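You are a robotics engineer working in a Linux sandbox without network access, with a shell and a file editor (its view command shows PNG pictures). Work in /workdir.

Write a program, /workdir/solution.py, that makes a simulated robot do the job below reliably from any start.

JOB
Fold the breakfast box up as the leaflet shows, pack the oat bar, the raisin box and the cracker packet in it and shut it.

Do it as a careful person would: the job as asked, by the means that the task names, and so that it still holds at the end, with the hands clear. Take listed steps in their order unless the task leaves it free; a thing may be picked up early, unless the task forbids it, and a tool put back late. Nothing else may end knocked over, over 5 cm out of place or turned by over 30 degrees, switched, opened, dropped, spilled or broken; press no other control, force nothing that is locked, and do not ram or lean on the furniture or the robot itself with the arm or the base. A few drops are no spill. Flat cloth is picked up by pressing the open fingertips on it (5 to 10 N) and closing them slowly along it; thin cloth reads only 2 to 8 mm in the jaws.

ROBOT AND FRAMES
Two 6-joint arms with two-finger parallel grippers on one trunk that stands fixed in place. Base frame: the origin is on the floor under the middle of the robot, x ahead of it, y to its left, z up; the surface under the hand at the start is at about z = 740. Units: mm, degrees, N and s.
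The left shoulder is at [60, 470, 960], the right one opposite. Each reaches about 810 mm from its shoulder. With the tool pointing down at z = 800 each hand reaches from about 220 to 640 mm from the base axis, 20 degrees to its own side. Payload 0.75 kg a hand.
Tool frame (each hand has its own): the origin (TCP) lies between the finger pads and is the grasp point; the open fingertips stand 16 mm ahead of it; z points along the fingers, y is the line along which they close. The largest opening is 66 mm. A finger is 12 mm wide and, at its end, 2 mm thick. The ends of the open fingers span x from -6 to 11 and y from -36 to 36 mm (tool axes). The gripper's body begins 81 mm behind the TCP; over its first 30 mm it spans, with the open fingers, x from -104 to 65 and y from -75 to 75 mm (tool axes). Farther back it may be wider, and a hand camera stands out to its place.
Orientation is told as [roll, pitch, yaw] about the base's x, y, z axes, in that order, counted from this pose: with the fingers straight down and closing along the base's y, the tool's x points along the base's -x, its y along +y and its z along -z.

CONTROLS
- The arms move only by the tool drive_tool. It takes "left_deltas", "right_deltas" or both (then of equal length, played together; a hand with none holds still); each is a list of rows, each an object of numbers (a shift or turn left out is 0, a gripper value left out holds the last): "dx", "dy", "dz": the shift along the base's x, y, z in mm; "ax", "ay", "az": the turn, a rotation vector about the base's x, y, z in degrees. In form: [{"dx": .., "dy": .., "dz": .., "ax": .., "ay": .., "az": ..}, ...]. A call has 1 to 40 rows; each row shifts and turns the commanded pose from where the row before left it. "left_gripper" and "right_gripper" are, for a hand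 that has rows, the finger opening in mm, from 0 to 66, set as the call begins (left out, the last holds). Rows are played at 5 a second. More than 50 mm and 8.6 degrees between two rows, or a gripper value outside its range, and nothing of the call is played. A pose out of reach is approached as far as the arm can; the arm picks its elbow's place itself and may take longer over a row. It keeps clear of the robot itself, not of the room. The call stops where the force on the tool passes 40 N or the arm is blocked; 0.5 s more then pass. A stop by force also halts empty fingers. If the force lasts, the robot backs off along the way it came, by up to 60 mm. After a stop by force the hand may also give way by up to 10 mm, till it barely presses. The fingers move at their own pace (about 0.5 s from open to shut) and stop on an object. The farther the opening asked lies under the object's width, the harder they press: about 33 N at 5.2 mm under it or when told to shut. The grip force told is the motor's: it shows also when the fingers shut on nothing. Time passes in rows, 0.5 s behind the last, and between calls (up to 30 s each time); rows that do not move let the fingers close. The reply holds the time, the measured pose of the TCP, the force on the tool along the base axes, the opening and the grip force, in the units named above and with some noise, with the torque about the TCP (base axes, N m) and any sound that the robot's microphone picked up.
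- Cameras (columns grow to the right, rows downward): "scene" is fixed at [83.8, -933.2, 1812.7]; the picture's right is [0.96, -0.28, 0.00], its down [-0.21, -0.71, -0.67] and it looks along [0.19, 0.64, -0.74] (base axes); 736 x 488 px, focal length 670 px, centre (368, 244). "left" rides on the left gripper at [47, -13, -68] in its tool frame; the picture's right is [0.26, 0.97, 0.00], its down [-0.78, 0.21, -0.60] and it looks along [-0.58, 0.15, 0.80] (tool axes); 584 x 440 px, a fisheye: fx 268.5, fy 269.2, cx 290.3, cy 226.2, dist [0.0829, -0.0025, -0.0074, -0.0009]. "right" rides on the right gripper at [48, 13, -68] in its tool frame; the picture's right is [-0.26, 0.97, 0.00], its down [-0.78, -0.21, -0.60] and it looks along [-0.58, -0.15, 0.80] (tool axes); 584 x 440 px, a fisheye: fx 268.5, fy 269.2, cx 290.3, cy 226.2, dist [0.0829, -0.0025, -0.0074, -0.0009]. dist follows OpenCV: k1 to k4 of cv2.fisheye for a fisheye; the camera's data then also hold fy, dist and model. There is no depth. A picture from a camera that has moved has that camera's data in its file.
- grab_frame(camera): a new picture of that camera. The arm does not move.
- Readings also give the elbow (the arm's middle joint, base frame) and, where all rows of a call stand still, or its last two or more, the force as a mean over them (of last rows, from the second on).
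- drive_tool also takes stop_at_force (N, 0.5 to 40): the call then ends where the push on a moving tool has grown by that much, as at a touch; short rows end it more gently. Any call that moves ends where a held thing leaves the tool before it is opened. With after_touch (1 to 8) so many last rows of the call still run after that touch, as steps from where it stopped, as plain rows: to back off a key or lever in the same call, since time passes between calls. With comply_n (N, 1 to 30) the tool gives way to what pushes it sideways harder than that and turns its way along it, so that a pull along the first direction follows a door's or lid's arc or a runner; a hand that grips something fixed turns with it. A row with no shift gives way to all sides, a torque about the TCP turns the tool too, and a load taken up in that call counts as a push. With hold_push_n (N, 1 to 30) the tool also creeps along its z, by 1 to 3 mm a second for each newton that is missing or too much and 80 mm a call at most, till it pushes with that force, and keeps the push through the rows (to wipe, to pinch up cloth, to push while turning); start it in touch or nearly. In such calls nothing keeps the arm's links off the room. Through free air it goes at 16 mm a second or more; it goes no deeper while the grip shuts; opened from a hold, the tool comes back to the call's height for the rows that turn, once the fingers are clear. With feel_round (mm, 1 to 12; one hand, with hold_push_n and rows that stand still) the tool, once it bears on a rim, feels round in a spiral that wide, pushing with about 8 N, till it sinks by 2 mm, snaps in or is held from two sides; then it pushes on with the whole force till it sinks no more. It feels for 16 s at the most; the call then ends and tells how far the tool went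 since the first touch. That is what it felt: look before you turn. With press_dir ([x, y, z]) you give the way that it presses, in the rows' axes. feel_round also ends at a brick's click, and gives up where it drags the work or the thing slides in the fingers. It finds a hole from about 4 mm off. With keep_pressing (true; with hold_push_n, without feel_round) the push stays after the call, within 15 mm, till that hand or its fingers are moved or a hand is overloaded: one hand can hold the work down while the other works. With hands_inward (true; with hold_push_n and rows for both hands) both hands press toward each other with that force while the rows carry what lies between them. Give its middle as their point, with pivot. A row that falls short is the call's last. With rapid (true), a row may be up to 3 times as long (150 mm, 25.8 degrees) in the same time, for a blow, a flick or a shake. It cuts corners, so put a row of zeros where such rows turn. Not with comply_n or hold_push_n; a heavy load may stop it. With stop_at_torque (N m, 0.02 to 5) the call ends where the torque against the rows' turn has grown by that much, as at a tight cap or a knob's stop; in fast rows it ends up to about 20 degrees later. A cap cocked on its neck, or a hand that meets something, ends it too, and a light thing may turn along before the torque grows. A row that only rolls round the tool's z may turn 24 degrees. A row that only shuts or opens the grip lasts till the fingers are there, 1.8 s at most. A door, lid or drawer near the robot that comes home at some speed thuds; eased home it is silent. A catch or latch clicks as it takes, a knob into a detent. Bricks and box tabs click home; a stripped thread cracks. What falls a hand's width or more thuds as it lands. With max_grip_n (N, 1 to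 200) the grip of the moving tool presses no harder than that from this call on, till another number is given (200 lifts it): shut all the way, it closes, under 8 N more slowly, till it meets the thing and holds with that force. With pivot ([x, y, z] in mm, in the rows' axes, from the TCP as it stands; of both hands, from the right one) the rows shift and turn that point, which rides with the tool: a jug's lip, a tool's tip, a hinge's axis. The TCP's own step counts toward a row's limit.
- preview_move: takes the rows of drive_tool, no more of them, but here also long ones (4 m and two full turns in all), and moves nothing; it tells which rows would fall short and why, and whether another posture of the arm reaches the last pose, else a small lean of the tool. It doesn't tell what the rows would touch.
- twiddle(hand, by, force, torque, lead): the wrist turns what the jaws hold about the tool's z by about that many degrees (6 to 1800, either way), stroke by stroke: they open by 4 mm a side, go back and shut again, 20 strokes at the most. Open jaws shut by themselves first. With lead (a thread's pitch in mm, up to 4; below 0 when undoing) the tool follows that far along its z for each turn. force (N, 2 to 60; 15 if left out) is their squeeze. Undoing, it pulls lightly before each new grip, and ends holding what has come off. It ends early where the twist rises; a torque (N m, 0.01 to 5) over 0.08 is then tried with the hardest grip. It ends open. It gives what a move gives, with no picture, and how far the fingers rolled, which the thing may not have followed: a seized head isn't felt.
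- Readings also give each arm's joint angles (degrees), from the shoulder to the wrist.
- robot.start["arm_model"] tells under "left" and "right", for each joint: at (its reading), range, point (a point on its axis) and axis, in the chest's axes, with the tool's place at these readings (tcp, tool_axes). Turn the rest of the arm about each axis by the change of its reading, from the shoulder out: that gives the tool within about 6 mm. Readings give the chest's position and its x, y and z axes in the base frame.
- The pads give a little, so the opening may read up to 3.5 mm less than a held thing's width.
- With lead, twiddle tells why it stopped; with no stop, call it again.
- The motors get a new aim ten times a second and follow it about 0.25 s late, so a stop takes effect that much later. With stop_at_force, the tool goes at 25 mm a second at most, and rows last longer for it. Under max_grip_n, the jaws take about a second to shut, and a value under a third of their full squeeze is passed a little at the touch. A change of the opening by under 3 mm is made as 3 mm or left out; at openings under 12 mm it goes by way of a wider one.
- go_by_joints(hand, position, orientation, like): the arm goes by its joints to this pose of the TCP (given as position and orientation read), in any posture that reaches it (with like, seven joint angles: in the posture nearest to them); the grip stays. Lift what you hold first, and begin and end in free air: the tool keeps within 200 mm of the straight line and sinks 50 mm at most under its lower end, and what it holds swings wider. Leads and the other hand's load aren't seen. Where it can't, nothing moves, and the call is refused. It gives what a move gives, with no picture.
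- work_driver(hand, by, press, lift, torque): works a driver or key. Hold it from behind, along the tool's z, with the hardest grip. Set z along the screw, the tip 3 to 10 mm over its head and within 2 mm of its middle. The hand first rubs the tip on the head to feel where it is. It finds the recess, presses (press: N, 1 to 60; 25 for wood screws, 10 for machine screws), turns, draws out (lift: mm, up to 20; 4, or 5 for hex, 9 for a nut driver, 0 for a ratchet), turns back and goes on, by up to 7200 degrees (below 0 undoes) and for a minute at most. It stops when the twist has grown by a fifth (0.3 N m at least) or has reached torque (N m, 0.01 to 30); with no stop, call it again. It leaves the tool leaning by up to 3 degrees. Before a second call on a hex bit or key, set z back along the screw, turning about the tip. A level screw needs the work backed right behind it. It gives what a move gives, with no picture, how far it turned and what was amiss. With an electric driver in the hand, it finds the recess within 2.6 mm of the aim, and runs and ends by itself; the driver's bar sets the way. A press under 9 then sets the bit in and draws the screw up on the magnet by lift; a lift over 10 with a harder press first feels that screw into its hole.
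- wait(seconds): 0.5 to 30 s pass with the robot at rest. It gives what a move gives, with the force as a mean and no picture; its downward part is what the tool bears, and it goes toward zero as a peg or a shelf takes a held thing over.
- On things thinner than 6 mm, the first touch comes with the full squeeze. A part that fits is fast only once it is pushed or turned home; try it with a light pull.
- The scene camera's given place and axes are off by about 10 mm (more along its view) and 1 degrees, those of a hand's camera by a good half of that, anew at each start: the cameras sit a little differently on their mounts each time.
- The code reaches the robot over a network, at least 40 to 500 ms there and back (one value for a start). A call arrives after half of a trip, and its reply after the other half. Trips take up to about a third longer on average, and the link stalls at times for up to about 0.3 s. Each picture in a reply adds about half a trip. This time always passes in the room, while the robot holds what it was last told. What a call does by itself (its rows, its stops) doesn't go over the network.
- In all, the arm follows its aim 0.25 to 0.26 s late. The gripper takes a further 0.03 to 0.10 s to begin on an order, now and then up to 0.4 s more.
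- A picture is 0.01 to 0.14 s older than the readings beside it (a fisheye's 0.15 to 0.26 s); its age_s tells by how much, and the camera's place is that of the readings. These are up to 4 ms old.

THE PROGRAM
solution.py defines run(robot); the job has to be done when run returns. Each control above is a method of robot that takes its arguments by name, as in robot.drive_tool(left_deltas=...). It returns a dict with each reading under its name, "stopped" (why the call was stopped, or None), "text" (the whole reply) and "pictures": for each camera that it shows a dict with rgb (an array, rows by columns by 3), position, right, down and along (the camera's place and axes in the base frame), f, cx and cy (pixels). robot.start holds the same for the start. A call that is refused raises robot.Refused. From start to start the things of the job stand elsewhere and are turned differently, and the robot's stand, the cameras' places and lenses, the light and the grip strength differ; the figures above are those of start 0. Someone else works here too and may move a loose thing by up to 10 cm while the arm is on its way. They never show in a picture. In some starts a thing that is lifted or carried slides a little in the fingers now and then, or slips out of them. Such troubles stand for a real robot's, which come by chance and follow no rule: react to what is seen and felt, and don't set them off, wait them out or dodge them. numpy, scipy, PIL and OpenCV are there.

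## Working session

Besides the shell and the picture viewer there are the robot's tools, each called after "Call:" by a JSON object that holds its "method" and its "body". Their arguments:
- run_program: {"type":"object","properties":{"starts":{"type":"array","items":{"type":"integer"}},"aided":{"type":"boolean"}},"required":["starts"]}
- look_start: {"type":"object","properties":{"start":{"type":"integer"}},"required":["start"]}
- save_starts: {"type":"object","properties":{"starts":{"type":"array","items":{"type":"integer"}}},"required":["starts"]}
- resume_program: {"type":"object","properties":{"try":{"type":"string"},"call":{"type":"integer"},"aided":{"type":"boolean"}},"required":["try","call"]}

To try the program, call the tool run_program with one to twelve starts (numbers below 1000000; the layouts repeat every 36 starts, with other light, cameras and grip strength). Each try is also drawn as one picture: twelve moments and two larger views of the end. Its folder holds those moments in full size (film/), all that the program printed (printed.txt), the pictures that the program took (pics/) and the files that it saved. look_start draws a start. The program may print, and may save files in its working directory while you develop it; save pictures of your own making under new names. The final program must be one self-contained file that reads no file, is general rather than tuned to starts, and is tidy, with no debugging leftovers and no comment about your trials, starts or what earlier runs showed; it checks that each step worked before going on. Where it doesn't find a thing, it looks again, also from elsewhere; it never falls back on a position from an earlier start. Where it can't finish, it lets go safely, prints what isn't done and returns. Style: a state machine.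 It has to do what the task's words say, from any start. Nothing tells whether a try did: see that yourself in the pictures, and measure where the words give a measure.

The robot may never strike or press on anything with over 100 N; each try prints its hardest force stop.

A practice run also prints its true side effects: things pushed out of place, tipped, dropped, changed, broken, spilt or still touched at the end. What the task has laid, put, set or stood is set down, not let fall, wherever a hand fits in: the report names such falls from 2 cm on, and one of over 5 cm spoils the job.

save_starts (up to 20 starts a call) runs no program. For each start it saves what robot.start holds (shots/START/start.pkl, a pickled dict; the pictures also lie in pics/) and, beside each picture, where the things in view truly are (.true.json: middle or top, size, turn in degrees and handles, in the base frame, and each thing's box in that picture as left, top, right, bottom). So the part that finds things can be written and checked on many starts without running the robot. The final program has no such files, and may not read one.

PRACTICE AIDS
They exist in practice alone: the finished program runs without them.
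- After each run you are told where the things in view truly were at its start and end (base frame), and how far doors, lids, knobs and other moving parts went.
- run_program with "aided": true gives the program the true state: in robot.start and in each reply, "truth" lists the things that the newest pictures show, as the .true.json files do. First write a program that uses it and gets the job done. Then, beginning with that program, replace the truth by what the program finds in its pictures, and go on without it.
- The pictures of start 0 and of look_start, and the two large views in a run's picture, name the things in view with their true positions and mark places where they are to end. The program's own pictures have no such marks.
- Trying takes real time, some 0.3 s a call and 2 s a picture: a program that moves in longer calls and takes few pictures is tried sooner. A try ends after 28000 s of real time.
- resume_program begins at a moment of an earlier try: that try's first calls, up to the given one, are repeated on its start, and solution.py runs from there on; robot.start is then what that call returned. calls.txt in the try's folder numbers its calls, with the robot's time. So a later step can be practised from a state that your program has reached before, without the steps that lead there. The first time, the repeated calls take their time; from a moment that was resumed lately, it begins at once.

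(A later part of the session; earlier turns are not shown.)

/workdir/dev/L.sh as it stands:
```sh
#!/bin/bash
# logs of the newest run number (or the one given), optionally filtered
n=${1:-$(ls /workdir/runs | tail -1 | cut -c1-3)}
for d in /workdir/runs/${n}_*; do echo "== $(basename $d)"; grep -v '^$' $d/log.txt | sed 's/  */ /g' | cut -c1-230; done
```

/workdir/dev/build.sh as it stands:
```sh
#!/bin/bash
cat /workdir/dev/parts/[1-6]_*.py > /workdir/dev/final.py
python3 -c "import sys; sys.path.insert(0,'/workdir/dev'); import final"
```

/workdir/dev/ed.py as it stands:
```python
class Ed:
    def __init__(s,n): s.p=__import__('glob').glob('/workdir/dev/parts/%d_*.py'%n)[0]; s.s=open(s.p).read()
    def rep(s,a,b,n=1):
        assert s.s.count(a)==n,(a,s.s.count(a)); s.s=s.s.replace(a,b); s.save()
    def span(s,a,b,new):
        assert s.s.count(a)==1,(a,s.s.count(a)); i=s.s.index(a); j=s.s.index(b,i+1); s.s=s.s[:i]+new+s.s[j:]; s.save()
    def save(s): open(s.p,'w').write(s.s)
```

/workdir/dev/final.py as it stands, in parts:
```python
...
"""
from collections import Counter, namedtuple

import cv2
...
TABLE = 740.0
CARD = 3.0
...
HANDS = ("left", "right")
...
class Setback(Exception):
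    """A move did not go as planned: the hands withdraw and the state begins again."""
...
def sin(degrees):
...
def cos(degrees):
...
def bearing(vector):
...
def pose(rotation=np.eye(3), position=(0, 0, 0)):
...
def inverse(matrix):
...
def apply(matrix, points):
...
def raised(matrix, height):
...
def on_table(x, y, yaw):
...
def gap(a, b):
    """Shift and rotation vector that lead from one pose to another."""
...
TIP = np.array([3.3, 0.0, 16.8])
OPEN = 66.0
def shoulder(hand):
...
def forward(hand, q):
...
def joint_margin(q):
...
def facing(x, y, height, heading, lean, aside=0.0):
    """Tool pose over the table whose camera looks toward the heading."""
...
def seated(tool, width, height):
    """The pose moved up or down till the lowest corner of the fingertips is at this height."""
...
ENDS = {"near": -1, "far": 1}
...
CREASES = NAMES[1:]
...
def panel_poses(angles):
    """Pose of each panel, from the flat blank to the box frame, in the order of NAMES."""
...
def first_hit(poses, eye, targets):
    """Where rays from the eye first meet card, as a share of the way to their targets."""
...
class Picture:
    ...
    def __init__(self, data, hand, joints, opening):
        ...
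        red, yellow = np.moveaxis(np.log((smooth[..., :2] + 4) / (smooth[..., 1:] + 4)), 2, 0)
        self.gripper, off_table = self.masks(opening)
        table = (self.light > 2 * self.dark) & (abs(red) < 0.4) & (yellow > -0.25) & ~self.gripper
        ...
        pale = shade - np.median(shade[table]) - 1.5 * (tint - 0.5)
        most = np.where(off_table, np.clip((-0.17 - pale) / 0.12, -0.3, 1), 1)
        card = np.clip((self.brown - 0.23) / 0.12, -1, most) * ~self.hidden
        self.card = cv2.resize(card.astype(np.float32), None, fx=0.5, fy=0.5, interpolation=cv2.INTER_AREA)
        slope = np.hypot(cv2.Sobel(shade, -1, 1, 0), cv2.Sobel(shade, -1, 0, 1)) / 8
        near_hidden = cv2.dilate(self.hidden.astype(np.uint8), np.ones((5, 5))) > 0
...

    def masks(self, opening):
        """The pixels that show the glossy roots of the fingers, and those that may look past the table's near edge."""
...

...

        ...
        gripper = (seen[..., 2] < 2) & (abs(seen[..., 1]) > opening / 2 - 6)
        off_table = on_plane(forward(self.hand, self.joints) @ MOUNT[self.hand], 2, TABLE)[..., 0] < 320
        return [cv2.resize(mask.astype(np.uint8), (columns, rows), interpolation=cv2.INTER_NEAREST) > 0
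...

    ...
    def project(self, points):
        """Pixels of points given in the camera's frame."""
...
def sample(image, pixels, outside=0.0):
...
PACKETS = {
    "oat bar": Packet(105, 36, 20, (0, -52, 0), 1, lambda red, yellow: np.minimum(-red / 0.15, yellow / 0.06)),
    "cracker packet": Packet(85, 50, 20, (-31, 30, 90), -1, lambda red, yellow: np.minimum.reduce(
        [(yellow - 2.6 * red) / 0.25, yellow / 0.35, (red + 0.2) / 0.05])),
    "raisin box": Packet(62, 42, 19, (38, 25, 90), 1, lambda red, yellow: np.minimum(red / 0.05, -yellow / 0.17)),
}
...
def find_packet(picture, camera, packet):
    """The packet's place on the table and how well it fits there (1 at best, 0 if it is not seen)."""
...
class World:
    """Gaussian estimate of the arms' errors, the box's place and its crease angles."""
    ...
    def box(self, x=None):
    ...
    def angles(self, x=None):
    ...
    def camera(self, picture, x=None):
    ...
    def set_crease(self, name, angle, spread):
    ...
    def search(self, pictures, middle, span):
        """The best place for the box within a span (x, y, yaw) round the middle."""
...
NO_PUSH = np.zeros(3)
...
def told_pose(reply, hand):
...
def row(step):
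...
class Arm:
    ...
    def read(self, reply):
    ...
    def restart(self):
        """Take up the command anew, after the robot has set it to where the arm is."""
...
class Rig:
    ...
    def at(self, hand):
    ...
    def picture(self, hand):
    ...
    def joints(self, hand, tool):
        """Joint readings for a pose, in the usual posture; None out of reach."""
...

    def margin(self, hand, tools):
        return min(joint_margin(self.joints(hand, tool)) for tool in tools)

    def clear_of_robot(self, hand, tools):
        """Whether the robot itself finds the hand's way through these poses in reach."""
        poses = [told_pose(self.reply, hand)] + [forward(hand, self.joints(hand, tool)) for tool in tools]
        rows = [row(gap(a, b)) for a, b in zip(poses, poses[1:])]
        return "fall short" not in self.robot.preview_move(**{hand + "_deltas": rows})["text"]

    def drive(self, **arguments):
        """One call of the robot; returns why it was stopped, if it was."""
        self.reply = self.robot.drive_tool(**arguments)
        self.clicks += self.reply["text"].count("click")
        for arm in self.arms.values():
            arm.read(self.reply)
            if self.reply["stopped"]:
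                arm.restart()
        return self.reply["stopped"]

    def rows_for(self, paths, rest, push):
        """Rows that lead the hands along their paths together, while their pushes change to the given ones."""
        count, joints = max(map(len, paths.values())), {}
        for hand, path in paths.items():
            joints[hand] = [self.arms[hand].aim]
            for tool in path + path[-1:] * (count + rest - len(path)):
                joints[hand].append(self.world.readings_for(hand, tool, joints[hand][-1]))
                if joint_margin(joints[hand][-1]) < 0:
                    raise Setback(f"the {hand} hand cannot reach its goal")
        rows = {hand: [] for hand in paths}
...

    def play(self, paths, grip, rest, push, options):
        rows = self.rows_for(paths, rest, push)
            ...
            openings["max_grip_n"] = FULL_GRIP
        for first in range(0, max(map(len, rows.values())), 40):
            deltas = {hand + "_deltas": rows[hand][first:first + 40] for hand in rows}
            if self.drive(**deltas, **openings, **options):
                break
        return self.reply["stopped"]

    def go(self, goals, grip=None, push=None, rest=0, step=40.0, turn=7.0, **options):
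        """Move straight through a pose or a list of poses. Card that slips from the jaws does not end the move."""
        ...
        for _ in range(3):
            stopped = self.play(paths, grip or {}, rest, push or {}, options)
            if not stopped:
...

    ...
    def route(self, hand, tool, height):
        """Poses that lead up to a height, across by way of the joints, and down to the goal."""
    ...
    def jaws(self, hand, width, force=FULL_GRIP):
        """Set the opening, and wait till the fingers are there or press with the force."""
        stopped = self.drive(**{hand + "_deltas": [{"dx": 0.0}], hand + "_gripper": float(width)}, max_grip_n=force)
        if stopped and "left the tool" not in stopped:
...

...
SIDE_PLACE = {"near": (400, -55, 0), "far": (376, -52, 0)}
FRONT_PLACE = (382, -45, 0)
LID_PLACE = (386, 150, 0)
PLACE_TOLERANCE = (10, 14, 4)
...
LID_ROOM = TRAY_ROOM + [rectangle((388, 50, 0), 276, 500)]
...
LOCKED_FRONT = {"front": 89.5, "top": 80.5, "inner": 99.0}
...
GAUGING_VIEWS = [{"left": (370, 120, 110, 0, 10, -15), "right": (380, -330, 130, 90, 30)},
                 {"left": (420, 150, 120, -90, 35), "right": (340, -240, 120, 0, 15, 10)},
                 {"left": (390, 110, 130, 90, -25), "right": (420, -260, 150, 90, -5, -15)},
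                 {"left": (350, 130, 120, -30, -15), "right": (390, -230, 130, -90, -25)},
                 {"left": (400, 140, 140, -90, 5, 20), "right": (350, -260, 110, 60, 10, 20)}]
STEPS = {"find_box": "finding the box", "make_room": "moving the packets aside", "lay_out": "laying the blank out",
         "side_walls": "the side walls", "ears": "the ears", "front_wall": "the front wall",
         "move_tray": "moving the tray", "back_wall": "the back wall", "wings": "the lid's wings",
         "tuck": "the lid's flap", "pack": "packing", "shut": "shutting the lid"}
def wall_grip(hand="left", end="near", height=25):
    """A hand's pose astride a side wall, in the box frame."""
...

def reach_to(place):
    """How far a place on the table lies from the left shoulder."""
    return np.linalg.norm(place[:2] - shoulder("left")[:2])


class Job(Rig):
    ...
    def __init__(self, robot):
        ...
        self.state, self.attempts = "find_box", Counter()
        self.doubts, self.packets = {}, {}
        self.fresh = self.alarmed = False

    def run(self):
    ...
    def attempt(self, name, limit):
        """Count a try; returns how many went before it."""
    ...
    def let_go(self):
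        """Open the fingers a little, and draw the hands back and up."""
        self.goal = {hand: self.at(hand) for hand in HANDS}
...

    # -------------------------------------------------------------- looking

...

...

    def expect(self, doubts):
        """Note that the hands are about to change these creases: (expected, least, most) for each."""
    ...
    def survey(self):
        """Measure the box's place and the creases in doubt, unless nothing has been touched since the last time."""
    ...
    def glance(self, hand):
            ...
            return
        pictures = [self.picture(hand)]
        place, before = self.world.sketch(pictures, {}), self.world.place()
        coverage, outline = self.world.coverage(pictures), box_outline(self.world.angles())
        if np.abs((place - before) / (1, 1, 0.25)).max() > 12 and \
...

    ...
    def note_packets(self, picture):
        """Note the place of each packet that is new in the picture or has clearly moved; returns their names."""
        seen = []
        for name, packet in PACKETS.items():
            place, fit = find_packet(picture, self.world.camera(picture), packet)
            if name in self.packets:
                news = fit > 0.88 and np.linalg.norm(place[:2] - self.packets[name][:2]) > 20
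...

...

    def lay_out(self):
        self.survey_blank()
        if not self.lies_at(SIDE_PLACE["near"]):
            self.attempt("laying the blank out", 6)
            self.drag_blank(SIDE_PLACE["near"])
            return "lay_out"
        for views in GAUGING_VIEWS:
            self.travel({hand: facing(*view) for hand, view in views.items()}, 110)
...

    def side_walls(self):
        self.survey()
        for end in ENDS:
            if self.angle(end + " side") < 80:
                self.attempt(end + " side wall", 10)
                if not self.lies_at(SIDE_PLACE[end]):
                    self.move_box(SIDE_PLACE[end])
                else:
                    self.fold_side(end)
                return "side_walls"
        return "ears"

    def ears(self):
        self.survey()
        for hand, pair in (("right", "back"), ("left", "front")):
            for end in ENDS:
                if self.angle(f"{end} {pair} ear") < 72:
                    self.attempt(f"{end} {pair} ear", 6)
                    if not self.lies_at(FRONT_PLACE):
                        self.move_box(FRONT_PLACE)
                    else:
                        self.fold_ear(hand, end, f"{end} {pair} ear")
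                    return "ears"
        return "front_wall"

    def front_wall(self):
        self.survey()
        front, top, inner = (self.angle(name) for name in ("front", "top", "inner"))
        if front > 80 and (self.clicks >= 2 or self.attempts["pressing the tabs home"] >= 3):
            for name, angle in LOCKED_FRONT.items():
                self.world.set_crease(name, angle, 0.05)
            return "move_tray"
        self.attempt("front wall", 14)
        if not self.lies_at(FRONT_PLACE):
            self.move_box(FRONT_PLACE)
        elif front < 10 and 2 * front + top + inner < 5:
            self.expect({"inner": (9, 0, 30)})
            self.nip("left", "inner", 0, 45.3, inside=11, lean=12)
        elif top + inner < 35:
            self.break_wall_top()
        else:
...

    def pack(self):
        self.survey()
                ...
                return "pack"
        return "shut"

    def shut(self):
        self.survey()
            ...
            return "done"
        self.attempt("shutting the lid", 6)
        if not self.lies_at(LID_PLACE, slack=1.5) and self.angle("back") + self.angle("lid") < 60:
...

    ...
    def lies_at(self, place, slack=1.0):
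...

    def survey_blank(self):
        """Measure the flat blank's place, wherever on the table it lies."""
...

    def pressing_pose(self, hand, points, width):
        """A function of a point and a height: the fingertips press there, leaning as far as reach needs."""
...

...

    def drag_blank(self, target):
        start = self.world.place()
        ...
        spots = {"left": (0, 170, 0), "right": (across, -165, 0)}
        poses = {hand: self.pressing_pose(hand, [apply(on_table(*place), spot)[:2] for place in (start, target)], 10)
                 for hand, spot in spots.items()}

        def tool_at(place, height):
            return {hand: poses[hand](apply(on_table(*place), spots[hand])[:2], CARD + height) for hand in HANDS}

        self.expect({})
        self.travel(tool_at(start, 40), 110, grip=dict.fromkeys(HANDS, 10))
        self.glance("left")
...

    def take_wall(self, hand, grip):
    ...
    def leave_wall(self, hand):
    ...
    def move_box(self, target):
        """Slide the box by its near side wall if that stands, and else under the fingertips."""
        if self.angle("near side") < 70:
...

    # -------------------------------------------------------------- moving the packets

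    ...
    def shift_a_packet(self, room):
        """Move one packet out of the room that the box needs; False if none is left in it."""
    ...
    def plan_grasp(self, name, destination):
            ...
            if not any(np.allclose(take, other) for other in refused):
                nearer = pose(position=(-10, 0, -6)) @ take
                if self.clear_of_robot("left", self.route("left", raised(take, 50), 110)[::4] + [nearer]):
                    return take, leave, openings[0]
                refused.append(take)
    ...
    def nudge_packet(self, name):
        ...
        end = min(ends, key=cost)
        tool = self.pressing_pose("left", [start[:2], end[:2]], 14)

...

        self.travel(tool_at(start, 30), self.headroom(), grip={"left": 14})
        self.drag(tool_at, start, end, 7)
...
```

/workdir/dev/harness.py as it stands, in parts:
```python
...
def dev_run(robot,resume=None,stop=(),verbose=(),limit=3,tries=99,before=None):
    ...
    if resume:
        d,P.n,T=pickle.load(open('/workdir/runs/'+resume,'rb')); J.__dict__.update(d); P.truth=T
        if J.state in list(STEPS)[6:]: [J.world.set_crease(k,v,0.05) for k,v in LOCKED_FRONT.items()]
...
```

```bash
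cd /workdir/dev; cat > t37.py <<'E'
from t28 import *
J=job('099_start6/step_502.pkl'); w=pickle.load(open('/workdir/runs/099_start6/obs_505.pkl','rb'))[-1]; J.world=w
J.packets['cracker packet']=np.array([631,78,299.]); print(J.packets,J.headroom())
def travel(goals,h,**k): print('travel',apply(goals['left'],TIP),J.joints('left',goals['left']))
def drag(tool_at,start,end,f):
    print(start,end)
    for sh in (0,.5,1):
        for h in (0,45): T=tool_at(start+sh*(end-start),h)['left']; print(sh,h,apply(T,TIP),T[:3,2],J.joints('left',T))
J.travel=travel; J.drag=drag; J.nudge_packet('cracker packet')
for n in (516,521):
    d=pickle.load(open('/workdir/runs/099_start6/step_%d.pkl'%n,'rb')); a=d[0]['arms']['left']; print(n,a.q,a.aim,apply(d[0]['world'].tool('left',a.q),TIP),{k[:14]:(v['centre'],v['n']) for k,v in d[2].items() if k in('breakfast box','cracker packet')})
E
python3 t37.py
```

```text
{'cracker packet': array([631.,  78., 299.]), 'raisin box': array([482.6, 349.2,   0.3]), 'oat bar': array([375.3, 120.1, 178.9])} 157.9918002281575
travel [631.   78.  793.4] [34.7 55.5 58.4 -2.4 26.6 -0.9]
[631.  78. 299.] [539.1 169.9 299. ]
0 0 [631.   78.  763.4] [ 0.5 -0.4 -0.8] [34.7 58.8 58.  -2.7 23.7 -0.6]
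0 45 [631.   78.  808.4] [ 0.5 -0.4 -0.8] [34.7 53.9 58.3 -2.3 28.2 -1. ]
0.5 0 [585.  124.  763.4] [ 0.5 -0.4 -0.8] [33.4 47.1 82.5 -0.5 10.8 -3.7]
0.5 45 [585.  124.  808.4] [ 0.5 -0.4 -0.8] [33.4 41.7 82.8 -0.4 16.  -3.8]
1 0 [539.1 169.9 763.4] [ 0.5 -0.4 -0.8] [ 31.7  38.5 101.1 -59.3   0.3  53.8]
1 45 [539.1 169.9 808.4] [ 0.5 -0.4 -0.8] [ 31.7  32.3 101.3  11.6   6.9 -17.1]
516 [ 32.1  39.1  99.7  41.7   2.2 -46.9] [ 32.1  19.1 102.9   2.1  18.7  -7.9] [541.6 166.6 762.3] {'breakfast box': ([372.0, 170.0, 741.0], 516), 'cracker packet': ([537.0, 165.0, 750.0], 516)}
521 [  7.4   3.1 115.9  20.3  61.2 -97.3] [  7.7   3.7 116.3  20.2  61.9 -97. ] [396.4 363.9 903.3] {'breakfast box': ([325.0, 195.0, 741.0], 521), 'cracker packet': ([488.0, 242.0, 750.0], 521)}
```

```bash
cd /workdir; grep -h "out of reach" runs/09[69]*/log.txt | cut -c1-260; sed -n '196,201p' runs/099_start6/calls.txt | tr '\n' ';'; echo; sed -n '180,188p' runs/099_start17/calls.txt | tr '\n' ';'; bash dev/L.sh 099 | awk '/start14/,/END/' | awk '/PACK 53/,/PACK 56/' | cut -c1-200
```

```text
   TEXT 226 right hand out of reach, approached as far as the arm can: row 3 (row 3: the arm would meet the robot's body; short by 5.0 mm and 0.0 degrees)
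   TEXT 211 right hand out of reach, approached as far as the arm can: row 3 (row 3: the arm would meet the robot's body; short by 5.0 mm and 0.0 degrees)
   TEXT 183 right hand out of reach, approached as far as the arm can: row 1 (row 1: the arm would meet the other arm; short by 5.0 mm and 1.0 degrees)
   TEXT 185 right hand out of reach, approached as far as the arm can: row 1 (row 1: the arm would meet the other arm; short by 5.0 mm and 1.0 degrees)
   TEXT 186 right hand out of reach, approached as far as the arm can: row 1 (row 1: the arm would meet the other arm; short by 3.0 mm and 0.0 degrees)
   TEXT 210 right hand out of reach, approached as far as the arm can: row 3 (row 3: the arm would meet the robot's body; short by 5.0 mm and 0.0 degrees)
   TEXT 199 right hand out of reach, approached as far as the arm can: row 3 (row 3: the arm would meet the robot's body; short by 4.0 mm and 0.0 degrees)
   TEXT 514 left hand out of reach, approached as far as the arm can: row 1 (row 1: the arm can't take that pose from this posture; short by 8.0 mm and 2.0 degrees)
   TEXT 575 left hand out of reach, approached as far as the arm can: row 38 (row 38: the arm would meet the robot's body; short by 6.0 mm and 0.0 degrees)
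   TEXT 576 left hand out of reach, approached as far as the arm can: row 1 (row 1: the arm would meet the robot's body; short by 5.0 mm and 0.0 degrees)
   TEXT 584 left hand out of reach, approached as far as the arm can: row 38 (row 38: the arm would meet the robot's body; short by 8.0 mm and 0.0 degrees)
   TEXT 594 left hand out of reach, approached as far as the arm can: row 1 (row 1: the arm would meet the robot's body; short by 6.0 mm and 0.0 degrees)
196 349.9 s drive_tool;197 350.9 s drive_tool;198 358.6 s drive_tool;199 360.0 s drive_tool;200 361.7 s drive_tool;201 363.1 s drive_tool;
180 285.6 s drive_tool;181 286.5 s drive_tool;182 287.3 s drive_tool;183 288.1 s drive_tool;184 289.0 s drive_tool;185 289.8 s drive_tool;186 290.6 s drive_tool;187 292.7 s drive_tool;188 294.2 s drive_tool;PACK 538
 packets 540 oat [579 352 0.0]e[2.6 0.9 0.3]
 > move_packet oat bar
 packets 543 oat [578 351 0.0]e[2.2 -0.0 0.0]
PRINT Setback at packing: the oat bar is not in the fingers
 > let_go
PACK 550
 survey 553 t988 [391 158 -3.1] err [5.3 -1.2 -0.1] 210/228
 packets 555 oat [603 273 181]e[3.8 -6.4 1.6]
 > move_packet oat bar
 packets 558 oat [601 280 359]e[2.0 1.0 0.4]
 packets 567 oat [392 106 357]e[6.2 -1.0 0.2]
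PACK 567
```

```bash
cd /workdir/dev; python3 - <<'E'
from ed import Ed
v=Ed(3)
v.rep('''def covered(evidence, outlines):''','''def table_edge(picture, camera):
    """The least x down to which the picture shows the table's bare top in several places."""
    grid = np.stack(np.broadcast_arrays(np.arange(340, 215, -5), np.arange(-300, 400, 10)[:, None], TABLE), -1)
    bare = sample((picture.brown < 0.2) & ~picture.hidden, picture.project(apply(inverse(camera), grid))) > 0.5
    return 342 - 5 * np.sort(np.cumprod(bare, 1).sum(1))[-6]


def covered(evidence, outlines):''')
E
bash build.sh; cat > t38.py <<'E'
from off2 import *
for d in sorted(glob.glob('/workdir/runs/099*')+glob.glob('/workdir/runs/096*')+glob.glob('/workdir/runs/087*')):
    out=[]
    fs=sorted(glob.glob(d+'/im_*.pkl'))
    for f in fs[8:40]:
        p=loadpic(f); out.append(table_edge(p,p.world.camera(p)))
    print(d[14:],min(out),*[v if v<340 else '-' for v in out])
E
python3 t38.py
cat > t39.py <<'E'
from t28 import *
J=job()
for hand in ('left',):
  for r in range(300,740,30):
    p=shoulder(hand)[:2]+r*np.array([cos(-45),sin(-45)]); out=[]
    for lean in (0,8,15,22,30,36,42,48):
        qs=[J.joints(hand,seated(facing(*p,0,-45,lean),14,h)) for h in (3,20,160)]
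        out.append('%3.0f/%3.0f'%(min(map(joint_margin,qs)),min(q[4] if q is not None else -99 for q in qs)))
    print(r,*out)
E
python3 t39.py
```

```text
087_start1 217 217 217 217 322 217 - 267 252 302 217 237 297 - 282 297 - 262 - - - - - 237 - - - - 232 217 - 237 -
087_start7 217 217 217 217 317 217 217 227 247 222 217 252 - 327 307 - 217 217 312 292 - 267 307 - 272 - - - - - 247 - -
087_start8 217 217 217 217 227 227 217 - - - - - - - - - - - - - - - - 257 217 227 302 - 277 297 - 277 -
087_start9 217 217 217 247 217 - 312 217 217 287 217 332 312 - 297 307 - 272 - - - - - 247 - - - - 237 217 - 237 -
096_start0 217 217 242 - 267 242 237 282 227 257 217 - - - - 302 217 312 312 - 272 - - - - - 252 - - - - 242 217
096_start2 217 217 217 312 217 267 277 - 267 317 217 262 252 - 217 217 - 292 - 287 302 - 272 - - - - - 242 - - - -
096_start3 217 217 - 297 217 217 252 297 232 217 237 297 332 - 312 - 217 217 - 302 - 292 312 - 277 - - - - - 252 - -
096_start4 217 217 252 317 287 252 302 292 222 312 302 - 272 287 - 237 217 - 302 - 267 - - - - - 247 - - - - 217 217
096_start6 217 247 307 247 247 - 292 307 257 242 297 257 - 232 217 - 297 - 287 302 - 272 - - - - - 252 - - - - 242
096_start9 217 217 322 307 - 247
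099_start11 217 217 217 217 252 217 327 217 - 237 217 - 287 - 277 292 - 252 - - - - - 232 - 252 - - 217 217 - 217 217
099_start13 227 257 - 292 292 292 287 292 - 292 - 292 302 - 292 - - - - - 297 - - 227 - 292 292 - 292 - 292 - -
099_start14 217 217 302 - 247 257 317 217 - 307 - 262 312 - 277 - - - - - 252 - - - - 232 217 - 232 - - 237 -
099_start17 217 267 272 - - - 332 337 332 317 - 282 - - - - - 257 - - - - 252 217 - 247 217 - 252 - - 252 -
099_start6 217 242 307 247 247 - 302 257 247 292 262 - 237 217 - 292 - 287 302 - 272 - - - - - 252 - - - - 237 247
099_start9 217 217 242 272 217 337 307 - 297 307 - 267 - - - - - 247 - - - - 257 217 - 252 302 - 247 - - 252 -
300  47/ 29  40/ 17  35/  7  -5/  1  -5/ 15  -5/ 17  -5/  9  -5/  1
330  47/ 32  47/ 21  41/ 10  -5/  2  -5/ 12  -5/ 16  -5/  7  -5/  3
360  44/ 36  47/ 24  48/ 13  42/  2  -5/  8  -5/ 16  -5/  6  -5/  4
390  40/ 40  44/ 28  46/ 17  47/  6  -5/  5  -5/ 15  -5/  7  -5/  3
420  36/ 44  40/ 32  42/ 21  44/  9  -5/  1  -5/ 12  -5/  7  -5/  3
450  32/ 48  36/ 36  39/ 24  41/ 13  -5/  0  -5/  8  -5/  9  -5/  1
480  28/ 52  32/ 40  35/ 29  37/ 17  38/  4  -5/  4  -5/ 10  -5/  0
510  23/ 58  28/ 44  31/ 33  34/ 21  35/  8  -5/  0  -5/ 10  -5/  3
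540  17/ 63  23/ 49  27/ 37  30/ 26  32/ 12  32/  2  -5/  6  -5/  5
570  10/ 71  17/ 55  22/ 43  25/ 30  28/ 17  29/  6  -5/  2  -5/  8
600 -99/-99  10/ 63  16/ 49  20/ 36  23/ 21  25/ 11  25/  1  -5/  8
630 -99/-99 -99/-99   8/ 57  14/ 42  18/ 27  20/ 16  21/  6  -5/  3
660 -99/-99 -99/-99 -99/-99   6/ 50  12/ 34  15/ 22  16/ 11  17/  1
690 -99/-99 -99/-99 -99/-99 -99/-99   4/ 42   8/ 29  11/ 18  12/  7
720 -99/-99 -99/-99 -99/-99 -99/-99 -99/-99 -99/-99   3/ 26   6/ 14
```

```bash
cd /workdir/dev; python3 - <<'E'
from ed import Ed
v=Ed(3)
v.span('def table_edge(','def covered(','''def bare_table(picture, camera, card):
    """For each x near the robot, how many more points show the table's top than the floor; card has panel poses."""
    grid = np.stack(np.broadcast_arrays(NEAR_STRIP[:, None], np.arange(-100, 360, 10), TABLE), -1)
    pixels = picture.project(apply(inverse(camera), grid))
    seen = (sample(picture.hidden, pixels, 1.0) < 0.5) & np.isinf(first_hit(card, camera[:3, 3], grid.reshape(-1, 3))
                                                                  ).reshape(len(grid), -1)
    return (np.sign(0.2 - sample(picture.brown, pixels)) * seen).sum(1)


''')
v.rep('''

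class Picture:''','''NEAR_STRIP = np.arange(240, 330, 5)


class Picture:''')
E
bash build.sh; cat > t38.py <<'E'
from off2 import *
for d in sorted(glob.glob('/workdir/runs/099*')+glob.glob('/workdir/runs/096*')+glob.glob('/workdir/runs/087*')):
    V=0; n=0
    for f in sorted(glob.glob(d+'/pk_0*.pkl')):
        w,pf,h,j,T=pickle.load(open(f,'rb')); p=loadpic(pf); V=V+bare_table(p,w.camera(p),w.box()@panel_poses(w.angles())); n+=1
    print(d[14:],n,NEAR_STRIP[V<0].max(initial=0),V.astype(int))
E
python3 t38.py
```

```text
087_start1 8 0 [ 78  80  76  72  74  79  79  77  73  72  72  80  85  89  93  94  96 102]
087_start7 15 0 [208 216 219 230 235 244 244 250 250 259 262 269 277 284 283 290 289 301]
087_start8 22 0 [136 137 138 139 142 144 146 148 150 149 150 154 157 159 162 157 153 147]
087_start9 8 0 [188 192 194 197 201 204 205 205 206 207 203 200 197 195 180 154 139 130]
096_start0 14 0 [121 125 125 134 140 143 148 151 147 151 154 156 161 161 180 185 200 199]
096_start2 13 0 [175 180 187 197 203 211 225 241 256 265 261 258 260 255 250 246 247 241]
096_start3 15 0 [224 226 229 232 237 238 241 240 246 245 241 244 248 250 254 256 232 229]
096_start4 14 0 [122 127 131 136 136 138 152 160 175 186 189 200 214 226 230 227 226 220]
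096_start6 12 245 [-33 -17 137 183 188 195 206 210 216 219 221 234 246 250 255 245 227 212]
096_start9 5 0 [103 106 107 107 108 108 107 106 103 101 102  95  92  91  79  72  66  61]
099_start11 8 0 [109 107 111 112 115 119 127 131 143 148 159 161 166 166 163 159 165 166]
099_start13 5 290 [-48 -47 -49 -39 -37 -41 -47 -48 -51 -52 -53  91  92  93  94  92  90  90]
099_start14 5 0 [31 31 31 35 38 43 47 47 49 50 52 53 54 53 55 56 55 57]
099_start17 5 0 [12 13 12 11 13 15 19 21 23 28 28 28 26 21 19 18 17 16]
099_start6 11 245 [-30 -12 136 180 184 190 201 209 214 217 221 236 236 240 243 233 215 200]
099_start9 2 0 [76 76 76 77 77 77 75 74 74 72 71 67 62 60 56 47 41 36]
```

```bash
cd /workdir/dev; python3 - <<'E'
from ed import Ed
g=Ed(1)
g.rep('''from collections import Counter, namedtuple
''','''import re
from collections import Counter, namedtuple
''')
v=Ed(3)
v.span('def bare_table(','def covered(','''def bare_table(picture, camera, box_poses):
    """For each x of the near strip, how many more points beside the box show the table's top than the floor."""
    grid = np.stack(np.broadcast_arrays(NEAR_STRIP[:, None], np.arange(-100, 360, 10), TABLE), -1)
    pixels = picture.project(apply(inverse(camera), grid))
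    beside = np.isinf(first_hit(box_poses, camera[:3, 3], grid.reshape(-1, 3))).reshape(len(grid), -1)
    return (np.sign(0.2 - sample(picture.brown, pixels)) * beside * (sample(picture.hidden, pixels, 1.0) < 0.5)).sum(1)


''')
v.rep('''NEAR_STRIP = np.arange(240, 330, 5)
''','''# The table's near edge may lie anywhere in this range of x.
NEAR_STRIP = np.arange(240, 321, 5)
''')
v.rep('''self.gripper, off_table = self.masks(opening)''','''self.gripper, self.off_table = self.masks(opening)''')
v.rep('''most = np.where(off_table, np.clip((-0.17 - pale) / 0.12, -0.3, 1), 1)
        card = np.clip((self.brown - 0.23) / 0.12, -1, most) * ~self.hidden
        self.card = cv2.resize(card.astype(np.float32), None, fx=0.5, fy=0.5, interpolation=cv2.INTER_AREA)
''','''self.card = self.card_seen(np.clip((-0.17 - pale) / 0.12, -0.3, 1))
''')
v.rep('''    def masks(self, opening):''','''    def card_seen(self, most_off_table):
        """Evidence of card, from -1 to 1, at half the picture's size."""
        card = np.clip((self.brown - 0.23) / 0.12, -1, np.where(self.off_table, most_off_table, 1)) * ~self.hidden
        return cv2.resize(card.astype(np.float32), None, fx=0.5, fy=0.5, interpolation=cv2.INTER_AREA)

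    def masks(self, opening):''')
v.rep('''[..., 0] < 320''','''[..., 0] < NEAR_STRIP[-1]''')
r=Ed(5)
r.span('    def margin(','    def rows_for(','''    def margin(self, hand, tools):
        """How far these poses keep the joints from their ends, and the wrist from being straight."""
        postures = [self.joints(hand, tool) for tool in tools]
        return min(-99.0 if q is None else min(joint_margin(q), q[4]) for q in postures)

    def can_reach(self, hand, tool, height):
        """Whether the robot itself finds the hand's way to this pose, and a little beyond it, in reach."""
        beyond = pose(position=(-10, 0, -6)) @ tool
        if self.margin(hand, [beyond, raised(tool, height)]) < 0:
            return False
        way = self.route(hand, raised(tool, 50), height)[::4] + [beyond]
        poses = [told_pose(self.reply, hand)] + [forward(hand, self.joints(hand, step)) for step in way]
        rows = [row(gap(a, b)) for a, b in zip(poses, poses[1:])]
        return "fall short" not in self.robot.preview_move(**{hand + "_deltas": rows})["text"]

    def drive(self, rows, **options):
        """One call of the robot; returns why it ended early, if it did."""
        self.reply = self.robot.drive_tool(**{hand + "_deltas": rows[hand] for hand in rows}, **options)
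        self.clicks += self.reply["text"].count("click")
        stopped, short = self.reply["stopped"], re.search(r"out of reach.*?: row (\\d+)", self.reply["text"])
        cut_off = short and int(short[1]) < max(map(len, rows.values())) - 1
        for hand, arm in self.arms.items():
            arm.read(self.reply)
            if stopped or cut_off and hand in rows:
                arm.restart()
        return stopped or ("a pose is out of reach" if cut_off else None)

''')
r.span('''        for first in range(0, max(map(len, rows.values())), 40):''','    def go(','''        for first in range(0, max(map(len, rows.values())), 40):
            stopped = self.drive({hand: rows[hand][first:first + 40] for hand in rows}, **openings)
            if stopped:
                return stopped
        return None

''')
r.rep('def play(self, paths, grip, rest, push, options):','def play(self, paths, grip, rest, push):')
r.rep('step=40.0, turn=7.0, **options):','step=40.0, turn=7.0):')
r.rep('rest, push or {}, options)','rest, push or {})')
r.rep('''self.drive(**{hand + "_deltas": [{"dx": 0.0}], hand + "_gripper": float(width)}, max_grip_n=force)''','''self.drive({hand: [{"dx": 0.0}]}, max_grip_n=force, **{hand + "_gripper": float(width)})''')
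j=Ed(6)
j.rep('''FRONT_PLACE = (382, -45, 0)
''','''EAR_PLACE = {"near": (396, -45, 0), "far": (378, -48, 0)}
''')
j.rep('''        self.doubts, self.packets = {}, {}
''','''        self.doubts, self.packets = {}, {}
        self.table_seen = np.zeros(len(NEAR_STRIP))
''')
j.span('''        """Open the fingers a little, and draw the hands back and up."""''','''    # -------------------------------------------------------------- looking''','''        """Open the fingers a little, and draw the hands back and up, or else lift them from the shoulder."""
        self.goal = {hand: self.at(hand) for hand in HANDS}
        self.fresh = False
        for hand, arm in self.arms.items():
            back = self.goal[hand] @ pose(position=-40 * Z)
            ways = ([back, raised(back, max(0, TABLE + self.headroom() - apply(back, TIP)[2]))],
                    [self.world.tool(hand, arm.q - (0, angle, 0, 0, 0, 0)) for angle in (4, 8, 12, 16)])
            for way in ways:
                try:
                    self.jaws(hand, min(OPEN, arm.width + 14))
                    self.go({hand: way}, push={hand: NO_PUSH}, step=20)
                    break
                except (Setback, self.robot.Refused):
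                    self.goal[hand] = self.at(hand)

''')
j.rep('''        pictures = [self.picture(hand)]
        place, before''','''        pictures = [self.picture(hand)]
        pictures[0].card = pictures[0].card_seen(most_off_table=0)
        place, before''')
j.rep('''        seen = []
        for name, packet in PACKETS.items():
            place, fit = find_packet(picture, self.world.camera(picture), packet)
''','''        seen, camera = [], self.world.camera(picture)
        self.table_seen += bare_table(picture, camera, self.world.box() @ panel_poses(self.world.angles()))
        for name, packet in PACKETS.items():
            place, fit = find_packet(picture, camera, packet)
''')
j.span('    def lay_out(self):','''        for views in GAUGING_VIEWS:''','''    def lay_out(self):
        self.survey_blank()
        if not self.bring_to(SIDE_PLACE["near"], "near"):
            return "lay_out"
''')
j.span('    def side_walls(self):','    def pack(self):','''    def side_walls(self):
        self.survey()
        for end in ENDS:
            if self.angle(end + " side") < 80:
                if self.bring_to(SIDE_PLACE[end], end):
                    self.attempt(end + " side wall", 9)
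                    self.fold_side(end)
                return "side_walls"
        return "ears"

    def ears(self):
        self.survey()
        for end in ("far", "near"):
            for hand, name in (("right", end + " back ear"), ("left", end + " front ear")):
                if self.angle(name) < 72:
                    if self.bring_to(EAR_PLACE[end], end):
                        self.attempt(name, 6)
                        self.fold_ear(hand, end, name)
                    return "ears"
        return "front_wall"

    def front_wall(self):
        self.survey()
        front, top, inner = (self.angle(name) for name in ("front", "top", "inner"))
        if front > 80 and (self.clicks >= 2 or self.attempts["pressing the tabs home"] >= 3):
            for name, angle in LOCKED_FRONT.items():
                self.world.set_crease(name, angle, 0.05)
            return "move_tray"
        if not self.bring_to(EAR_PLACE["near"], "near", slack=1.5):
            return "front_wall"
        self.attempt("front wall", 14)
        if front < 10 and 2 * front + top + inner < 5:
            self.expect({"inner": (9, 0, 30)})
            self.nip("left", "inner", 0, 45.3, inside=11, lean=12)
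        elif top + inner < 35:
            self.break_wall_top()
        else:
            self.attempt("pressing the tabs home", 8)
            self.lock_front()
        return "front_wall"

    def move_tray(self):
        self.survey()
        if self.lies_at(LID_PLACE):
            return "back_wall"
        if not self.shift_a_packet(LID_ROOM):
            self.bring_to(LID_PLACE)
        return "move_tray"

    def back_wall(self):
        self.survey()
        if self.attempts["raised back wall"] and self.angle("back") > 14:
            return "wings"
        if self.bring_to(LID_PLACE):
            self.attempt("back wall", 8)
            if self.angle("back") + self.angle("lid") < 7:
                self.break_back_wall()
            else:
                self.raise_back_wall()
                self.attempts["raised back wall"] += 1
        return "back_wall"

    def wings(self):
        self.survey()
        for end in ENDS:
            if self.angle(end + " wing") < 82:
                if self.bring_to(LID_PLACE, end, slack=1.2):
                    self.attempt(end + " wing", 8)
                    if self.angle(end + " wing") < 8:
                        self.start_wing(end)
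                    else:
                        self.fold_wing(end)
                return "wings"
        return "tuck"

    def tuck(self):
        self.survey()
        if self.angle("back") < 12:
            return "back_wall"
        if self.angle("tuck") > 40:
            return "pack"
        if self.bring_to(LID_PLACE):
            self.attempt("the lid's flap", 6)
            self.fold_tuck()
        return "tuck"

''')
j.span('''        self.attempt("shutting the lid", 6)''','''        return "shut"

    # ----''','''        if self.angle("back") + self.angle("lid") > 60 or self.bring_to(LID_PLACE, slack=1.5):
            self.attempt("shutting the lid", 6)
            self.shut_lid()
''')
j.rep('''    def survey_blank(self):''','''    def bring_to(self, place, end=None, slack=1.0):
        """Move the box to a place; True if it lay there already. Creases at the near end need the table under them."""
        if end == "near":
            place = (max(place[0], NEAR_STRIP[self.table_seen < 0].max(initial=0) + 126), *place[1:])
        if self.lies_at(place, slack):
            return True
        self.attempt("placing the box for " + STEPS[self.state], 14)
        self.move_box(place)
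        return False

    def survey_blank(self):''')
j.span('    def pressing_pose(','    def drag_blank(','''    def pressing_pose(self, hand, point, height, width, path):
        """The fingertips press on a point of a path, and lean away from the shoulder as far as reach needs."""
        def lean(at):
            return np.interp(reach_to(at, hand), (510, 570, 660, 720), (0, 15, 33, 45))

        heading = bearing(np.mean(path, 0)[:2] - shoulder(hand)[:2]) if max(map(lean, path)) else 0
        return seated(facing(*point[:2], 0, heading, lean(point)), width, height)

''')
j.span('''        poses = {hand: self.pressing_pose(''','''        self.expect({})
        self.travel(tool_at(start, 40)''','''        paths = {hand: [apply(on_table(*place), spots[hand]) for place in (start, target)] for hand in HANDS}

        def tool_at(place, height):
            return {hand: self.pressing_pose(hand, apply(on_table(*place), spots[hand]), CARD + height, 10, paths[hand])
                    for hand in HANDS}

''')
j.span('''        tool = self.pressing_pose("left", [start[:2], end[:2]], 14)''','''        self.travel(tool_at(start, 30)''','''
        def tool_at(place, height):
            return {"left": self.pressing_pose("left", place, PACKETS[name].height + height, 14, [start, end])}

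''')
j.span('''        """Slide the box by its near side wall if that stands''','''    # -------------------------------------------------------------- moving the packets''','''        """Slide the box by a side wall that stands and is in reach, or else under the fingertips."""
        hands = HANDS if self.angle("back") < 10 else ["left"]
        for hand, grip in [(hand, wall_grip(hand, end)) for hand in hands for end in ENDS
                           if self.angle(end + " side") > 70]:
            start, end = self.world.box() @ grip, on_table(*target) @ grip
            if self.margin(hand, [start, end]) > 3 and self.can_reach(hand, start, self.headroom()):
                self.expect({})
                self.take_wall(hand, grip)
                self.go({hand: end}, step=15, turn=3, rest=1)
                self.world.x[World.BOX] = target
                return self.leave_wall(hand)
        if self.angle("front") > 10:
            raise Setback("no wall of the box is in reach")
        return self.drag_blank(target)

''')
j.rep('''                nearer = pose(position=(-10, 0, -6)) @ take
                if self.clear_of_robot("left", self.route("left", raised(take, 50), 110)[::4] + [nearer]):
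''','''                if self.can_reach("left", take, 110):
''')
j.rep('''def reach_to(place):
    """How far a place on the table lies from the left shoulder."""
    return np.linalg.norm(place[:2] - shoulder("left")[:2])
''','''def reach_to(place, hand="left"):
    """How far a place on the table lies from a shoulder."""
    return np.linalg.norm(place[:2] - shoulder(hand)[:2])
''')
E
sed -i "s/J.__dict__.update(d); P.truth=T/J.__dict__.update(d); P.truth=T; J.table_seen=d.get('table_seen',J.table_seen)/" harness.py
sed -i 's/FRONT_PLACE/EAR_PLACE["near"]/' t33.py
bash build.sh; grep -n "FRONT_PLACE\|clear_of_robot\|options" final.py; python3 -m pyflakes final.py 2>&1 | head
cat > t40.py <<'E'
from t28 import *
J=job()
class Stop(Exception): pass
def trial(place,angles,f,*a):
    J.world.x[World.BOX]=place
    for k in CREASES: J.world.set_crease(k,angles.get(k,0),1)
    worst={}
    def go(goals,*a,**k):
        for h,t in goals.items():
            t=t if isinstance(t,list) else [t]; worst[h]=min(worst.get(h,99),J.margin(h,t)); J.goal[h]=t[-1]
    J.go=J.glide=go; J.travel=lambda g,h,**k: go({x:[raised(t,max(0,TABLE+h-apply(t,TIP)[2])),t] for x,t in g.items()})
    J.jaws=J.glance=J.press=J.insist=lambda *a,**k:None; J.picture=lambda h:None; J.world.observe=lambda *a,**k:True; J.attempts.clear()
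    f(*a); return ' '.join('%s%.0f'%(h[0],v) for h,v in sorted(worst.items()))
tray={'near side':90,'far side':90,**LOCKED_FRONT,'back':20}
for x in (386,406,426,446,456):
    print(x,'nip',trial((x,-69,0),{},J.fold_side,'near'),'| sweep',trial((x,-69,0),{'near side':12},J.fold_side,'near'),'| bear',trial((x,-59,0),{'near side':90},J.fold_ear,'right','near','near back ear'),'| fear',trial((x,-59,0),{'near side':90},J.fold_ear,'left','near','near front ear'),
      '| top',trial((x,-59,0),{},J.break_wall_top),'| lock',trial((x,-59,0),{},J.lock_front),'| sw',trial((x,135,0),tray,J.start_wing,'near'),'| fw',trial((x,135,0),{**tray,'near wing':16},J.fold_wing,'near'))
for x in (366,376,390):
    print(x,'nip',trial((x,-66,0),{},J.fold_side,'far'),'| sweep',trial((x,-66,0),{'far side':12},J.fold_side,'far'),'| bear',trial((x,-36,0),{'far side':90},J.fold_ear,'right','far','far back ear'),'| fear',trial((x,-62,0),{'far side':90},J.fold_ear,'left','far','far front ear'))
for x in (374,398):
  for y in (133,167): print(x,y,'| sw',trial((x,y,0),tray,J.start_wing,'far'),'| fw',trial((x,y,0),{**tray,'far wing':16},J.fold_wing,'far'),'| bb',trial((x,y,0),{**tray,'back':0},J.break_back_wall),'| rb',trial((x,y,0),tray,J.raise_back_wall),'| tuck',trial((x,y,0),tray,J.fold_tuck),'| shut',trial((x,y,0),tray,J.shut_lid))
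E
python3 t40.py
```

```text
195:    options = [np.array([s * q0, q1, q2, s * q3, q4, s * q5]),
197:    for q in options:
199:    return min(options, key=lambda q: np.abs(q - near).sum())
852:    def drive(self, rows, **options):
854:        self.reply = self.robot.drive_tool(**{hand + "_deltas": rows[hand] for hand in rows}, **options)
918:    def glide(self, goals, **options):
920:        self.go(goals, rest=1, **options)
946:    def travel(self, goals, height, **options):
948:                   push=dict.fromkeys(goals, NO_PUSH), step=45, turn=8, **options)
python3.13: No module named pyflakes
386 nip r23 | sweep l7 r22 | bear l21 r17 | fear l22 r23 | top l8 r33 | lock l7 r32 | sw l26 r36 | fw l2 r19
406 nip r21 | sweep l2 r24 | bear l23 r19 | fear l24 r24 | top l4 r31 | lock l2 r31 | sw l22 r38 | fw l-99 r21
426 nip r18 | sweep l-99 r25 | bear l25 r21 | fear l25 r26 | top l-1 r29 | lock l-99 r29 | sw l18 r38 | fw l-99 r23
446 nip r15 | sweep l-99 r27 | bear l26 r24 | fear l26 r27 | top l-99 r27 | lock l-99 r27 | sw l13 r37 | fw l-99 r25
456 nip r14 | sweep l-99 r28 | bear l25 r25 | fear l25 r28 | top l-99 r25 | lock l-99 r26 | sw l10 r36 | fw l-99 r26
366 nip r17 | sweep l14 r20 | bear l16 r25 | fear l14 r26
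376 nip r15 | sweep l13 r19 | bear l15 r23 | fear l12 r24
390 nip r12 | sweep l12 r16 | bear l12 r21 | fear l9 r22
374 133 | sw l21 r19 | fw l17 r20 | bb l19 r25 | rb l31 r33 | tuck l14 r25 | shut l37 r20
374 167 | sw l18 r16 | fw l22 r16 | bb l20 r21 | rb l30 r35 | tuck l19 r27 | shut l38 r14
398 133 | sw l25 r15 | fw l14 r16 | bb l21 r22 | rb l33 r36 | tuck l11 r30 | shut l40 r17
398 167 | sw l23 r12 | fw l20 r12 | bb l22 r19 | rb l32 r35 | tuck l17 r32 | shut l40 r11
```

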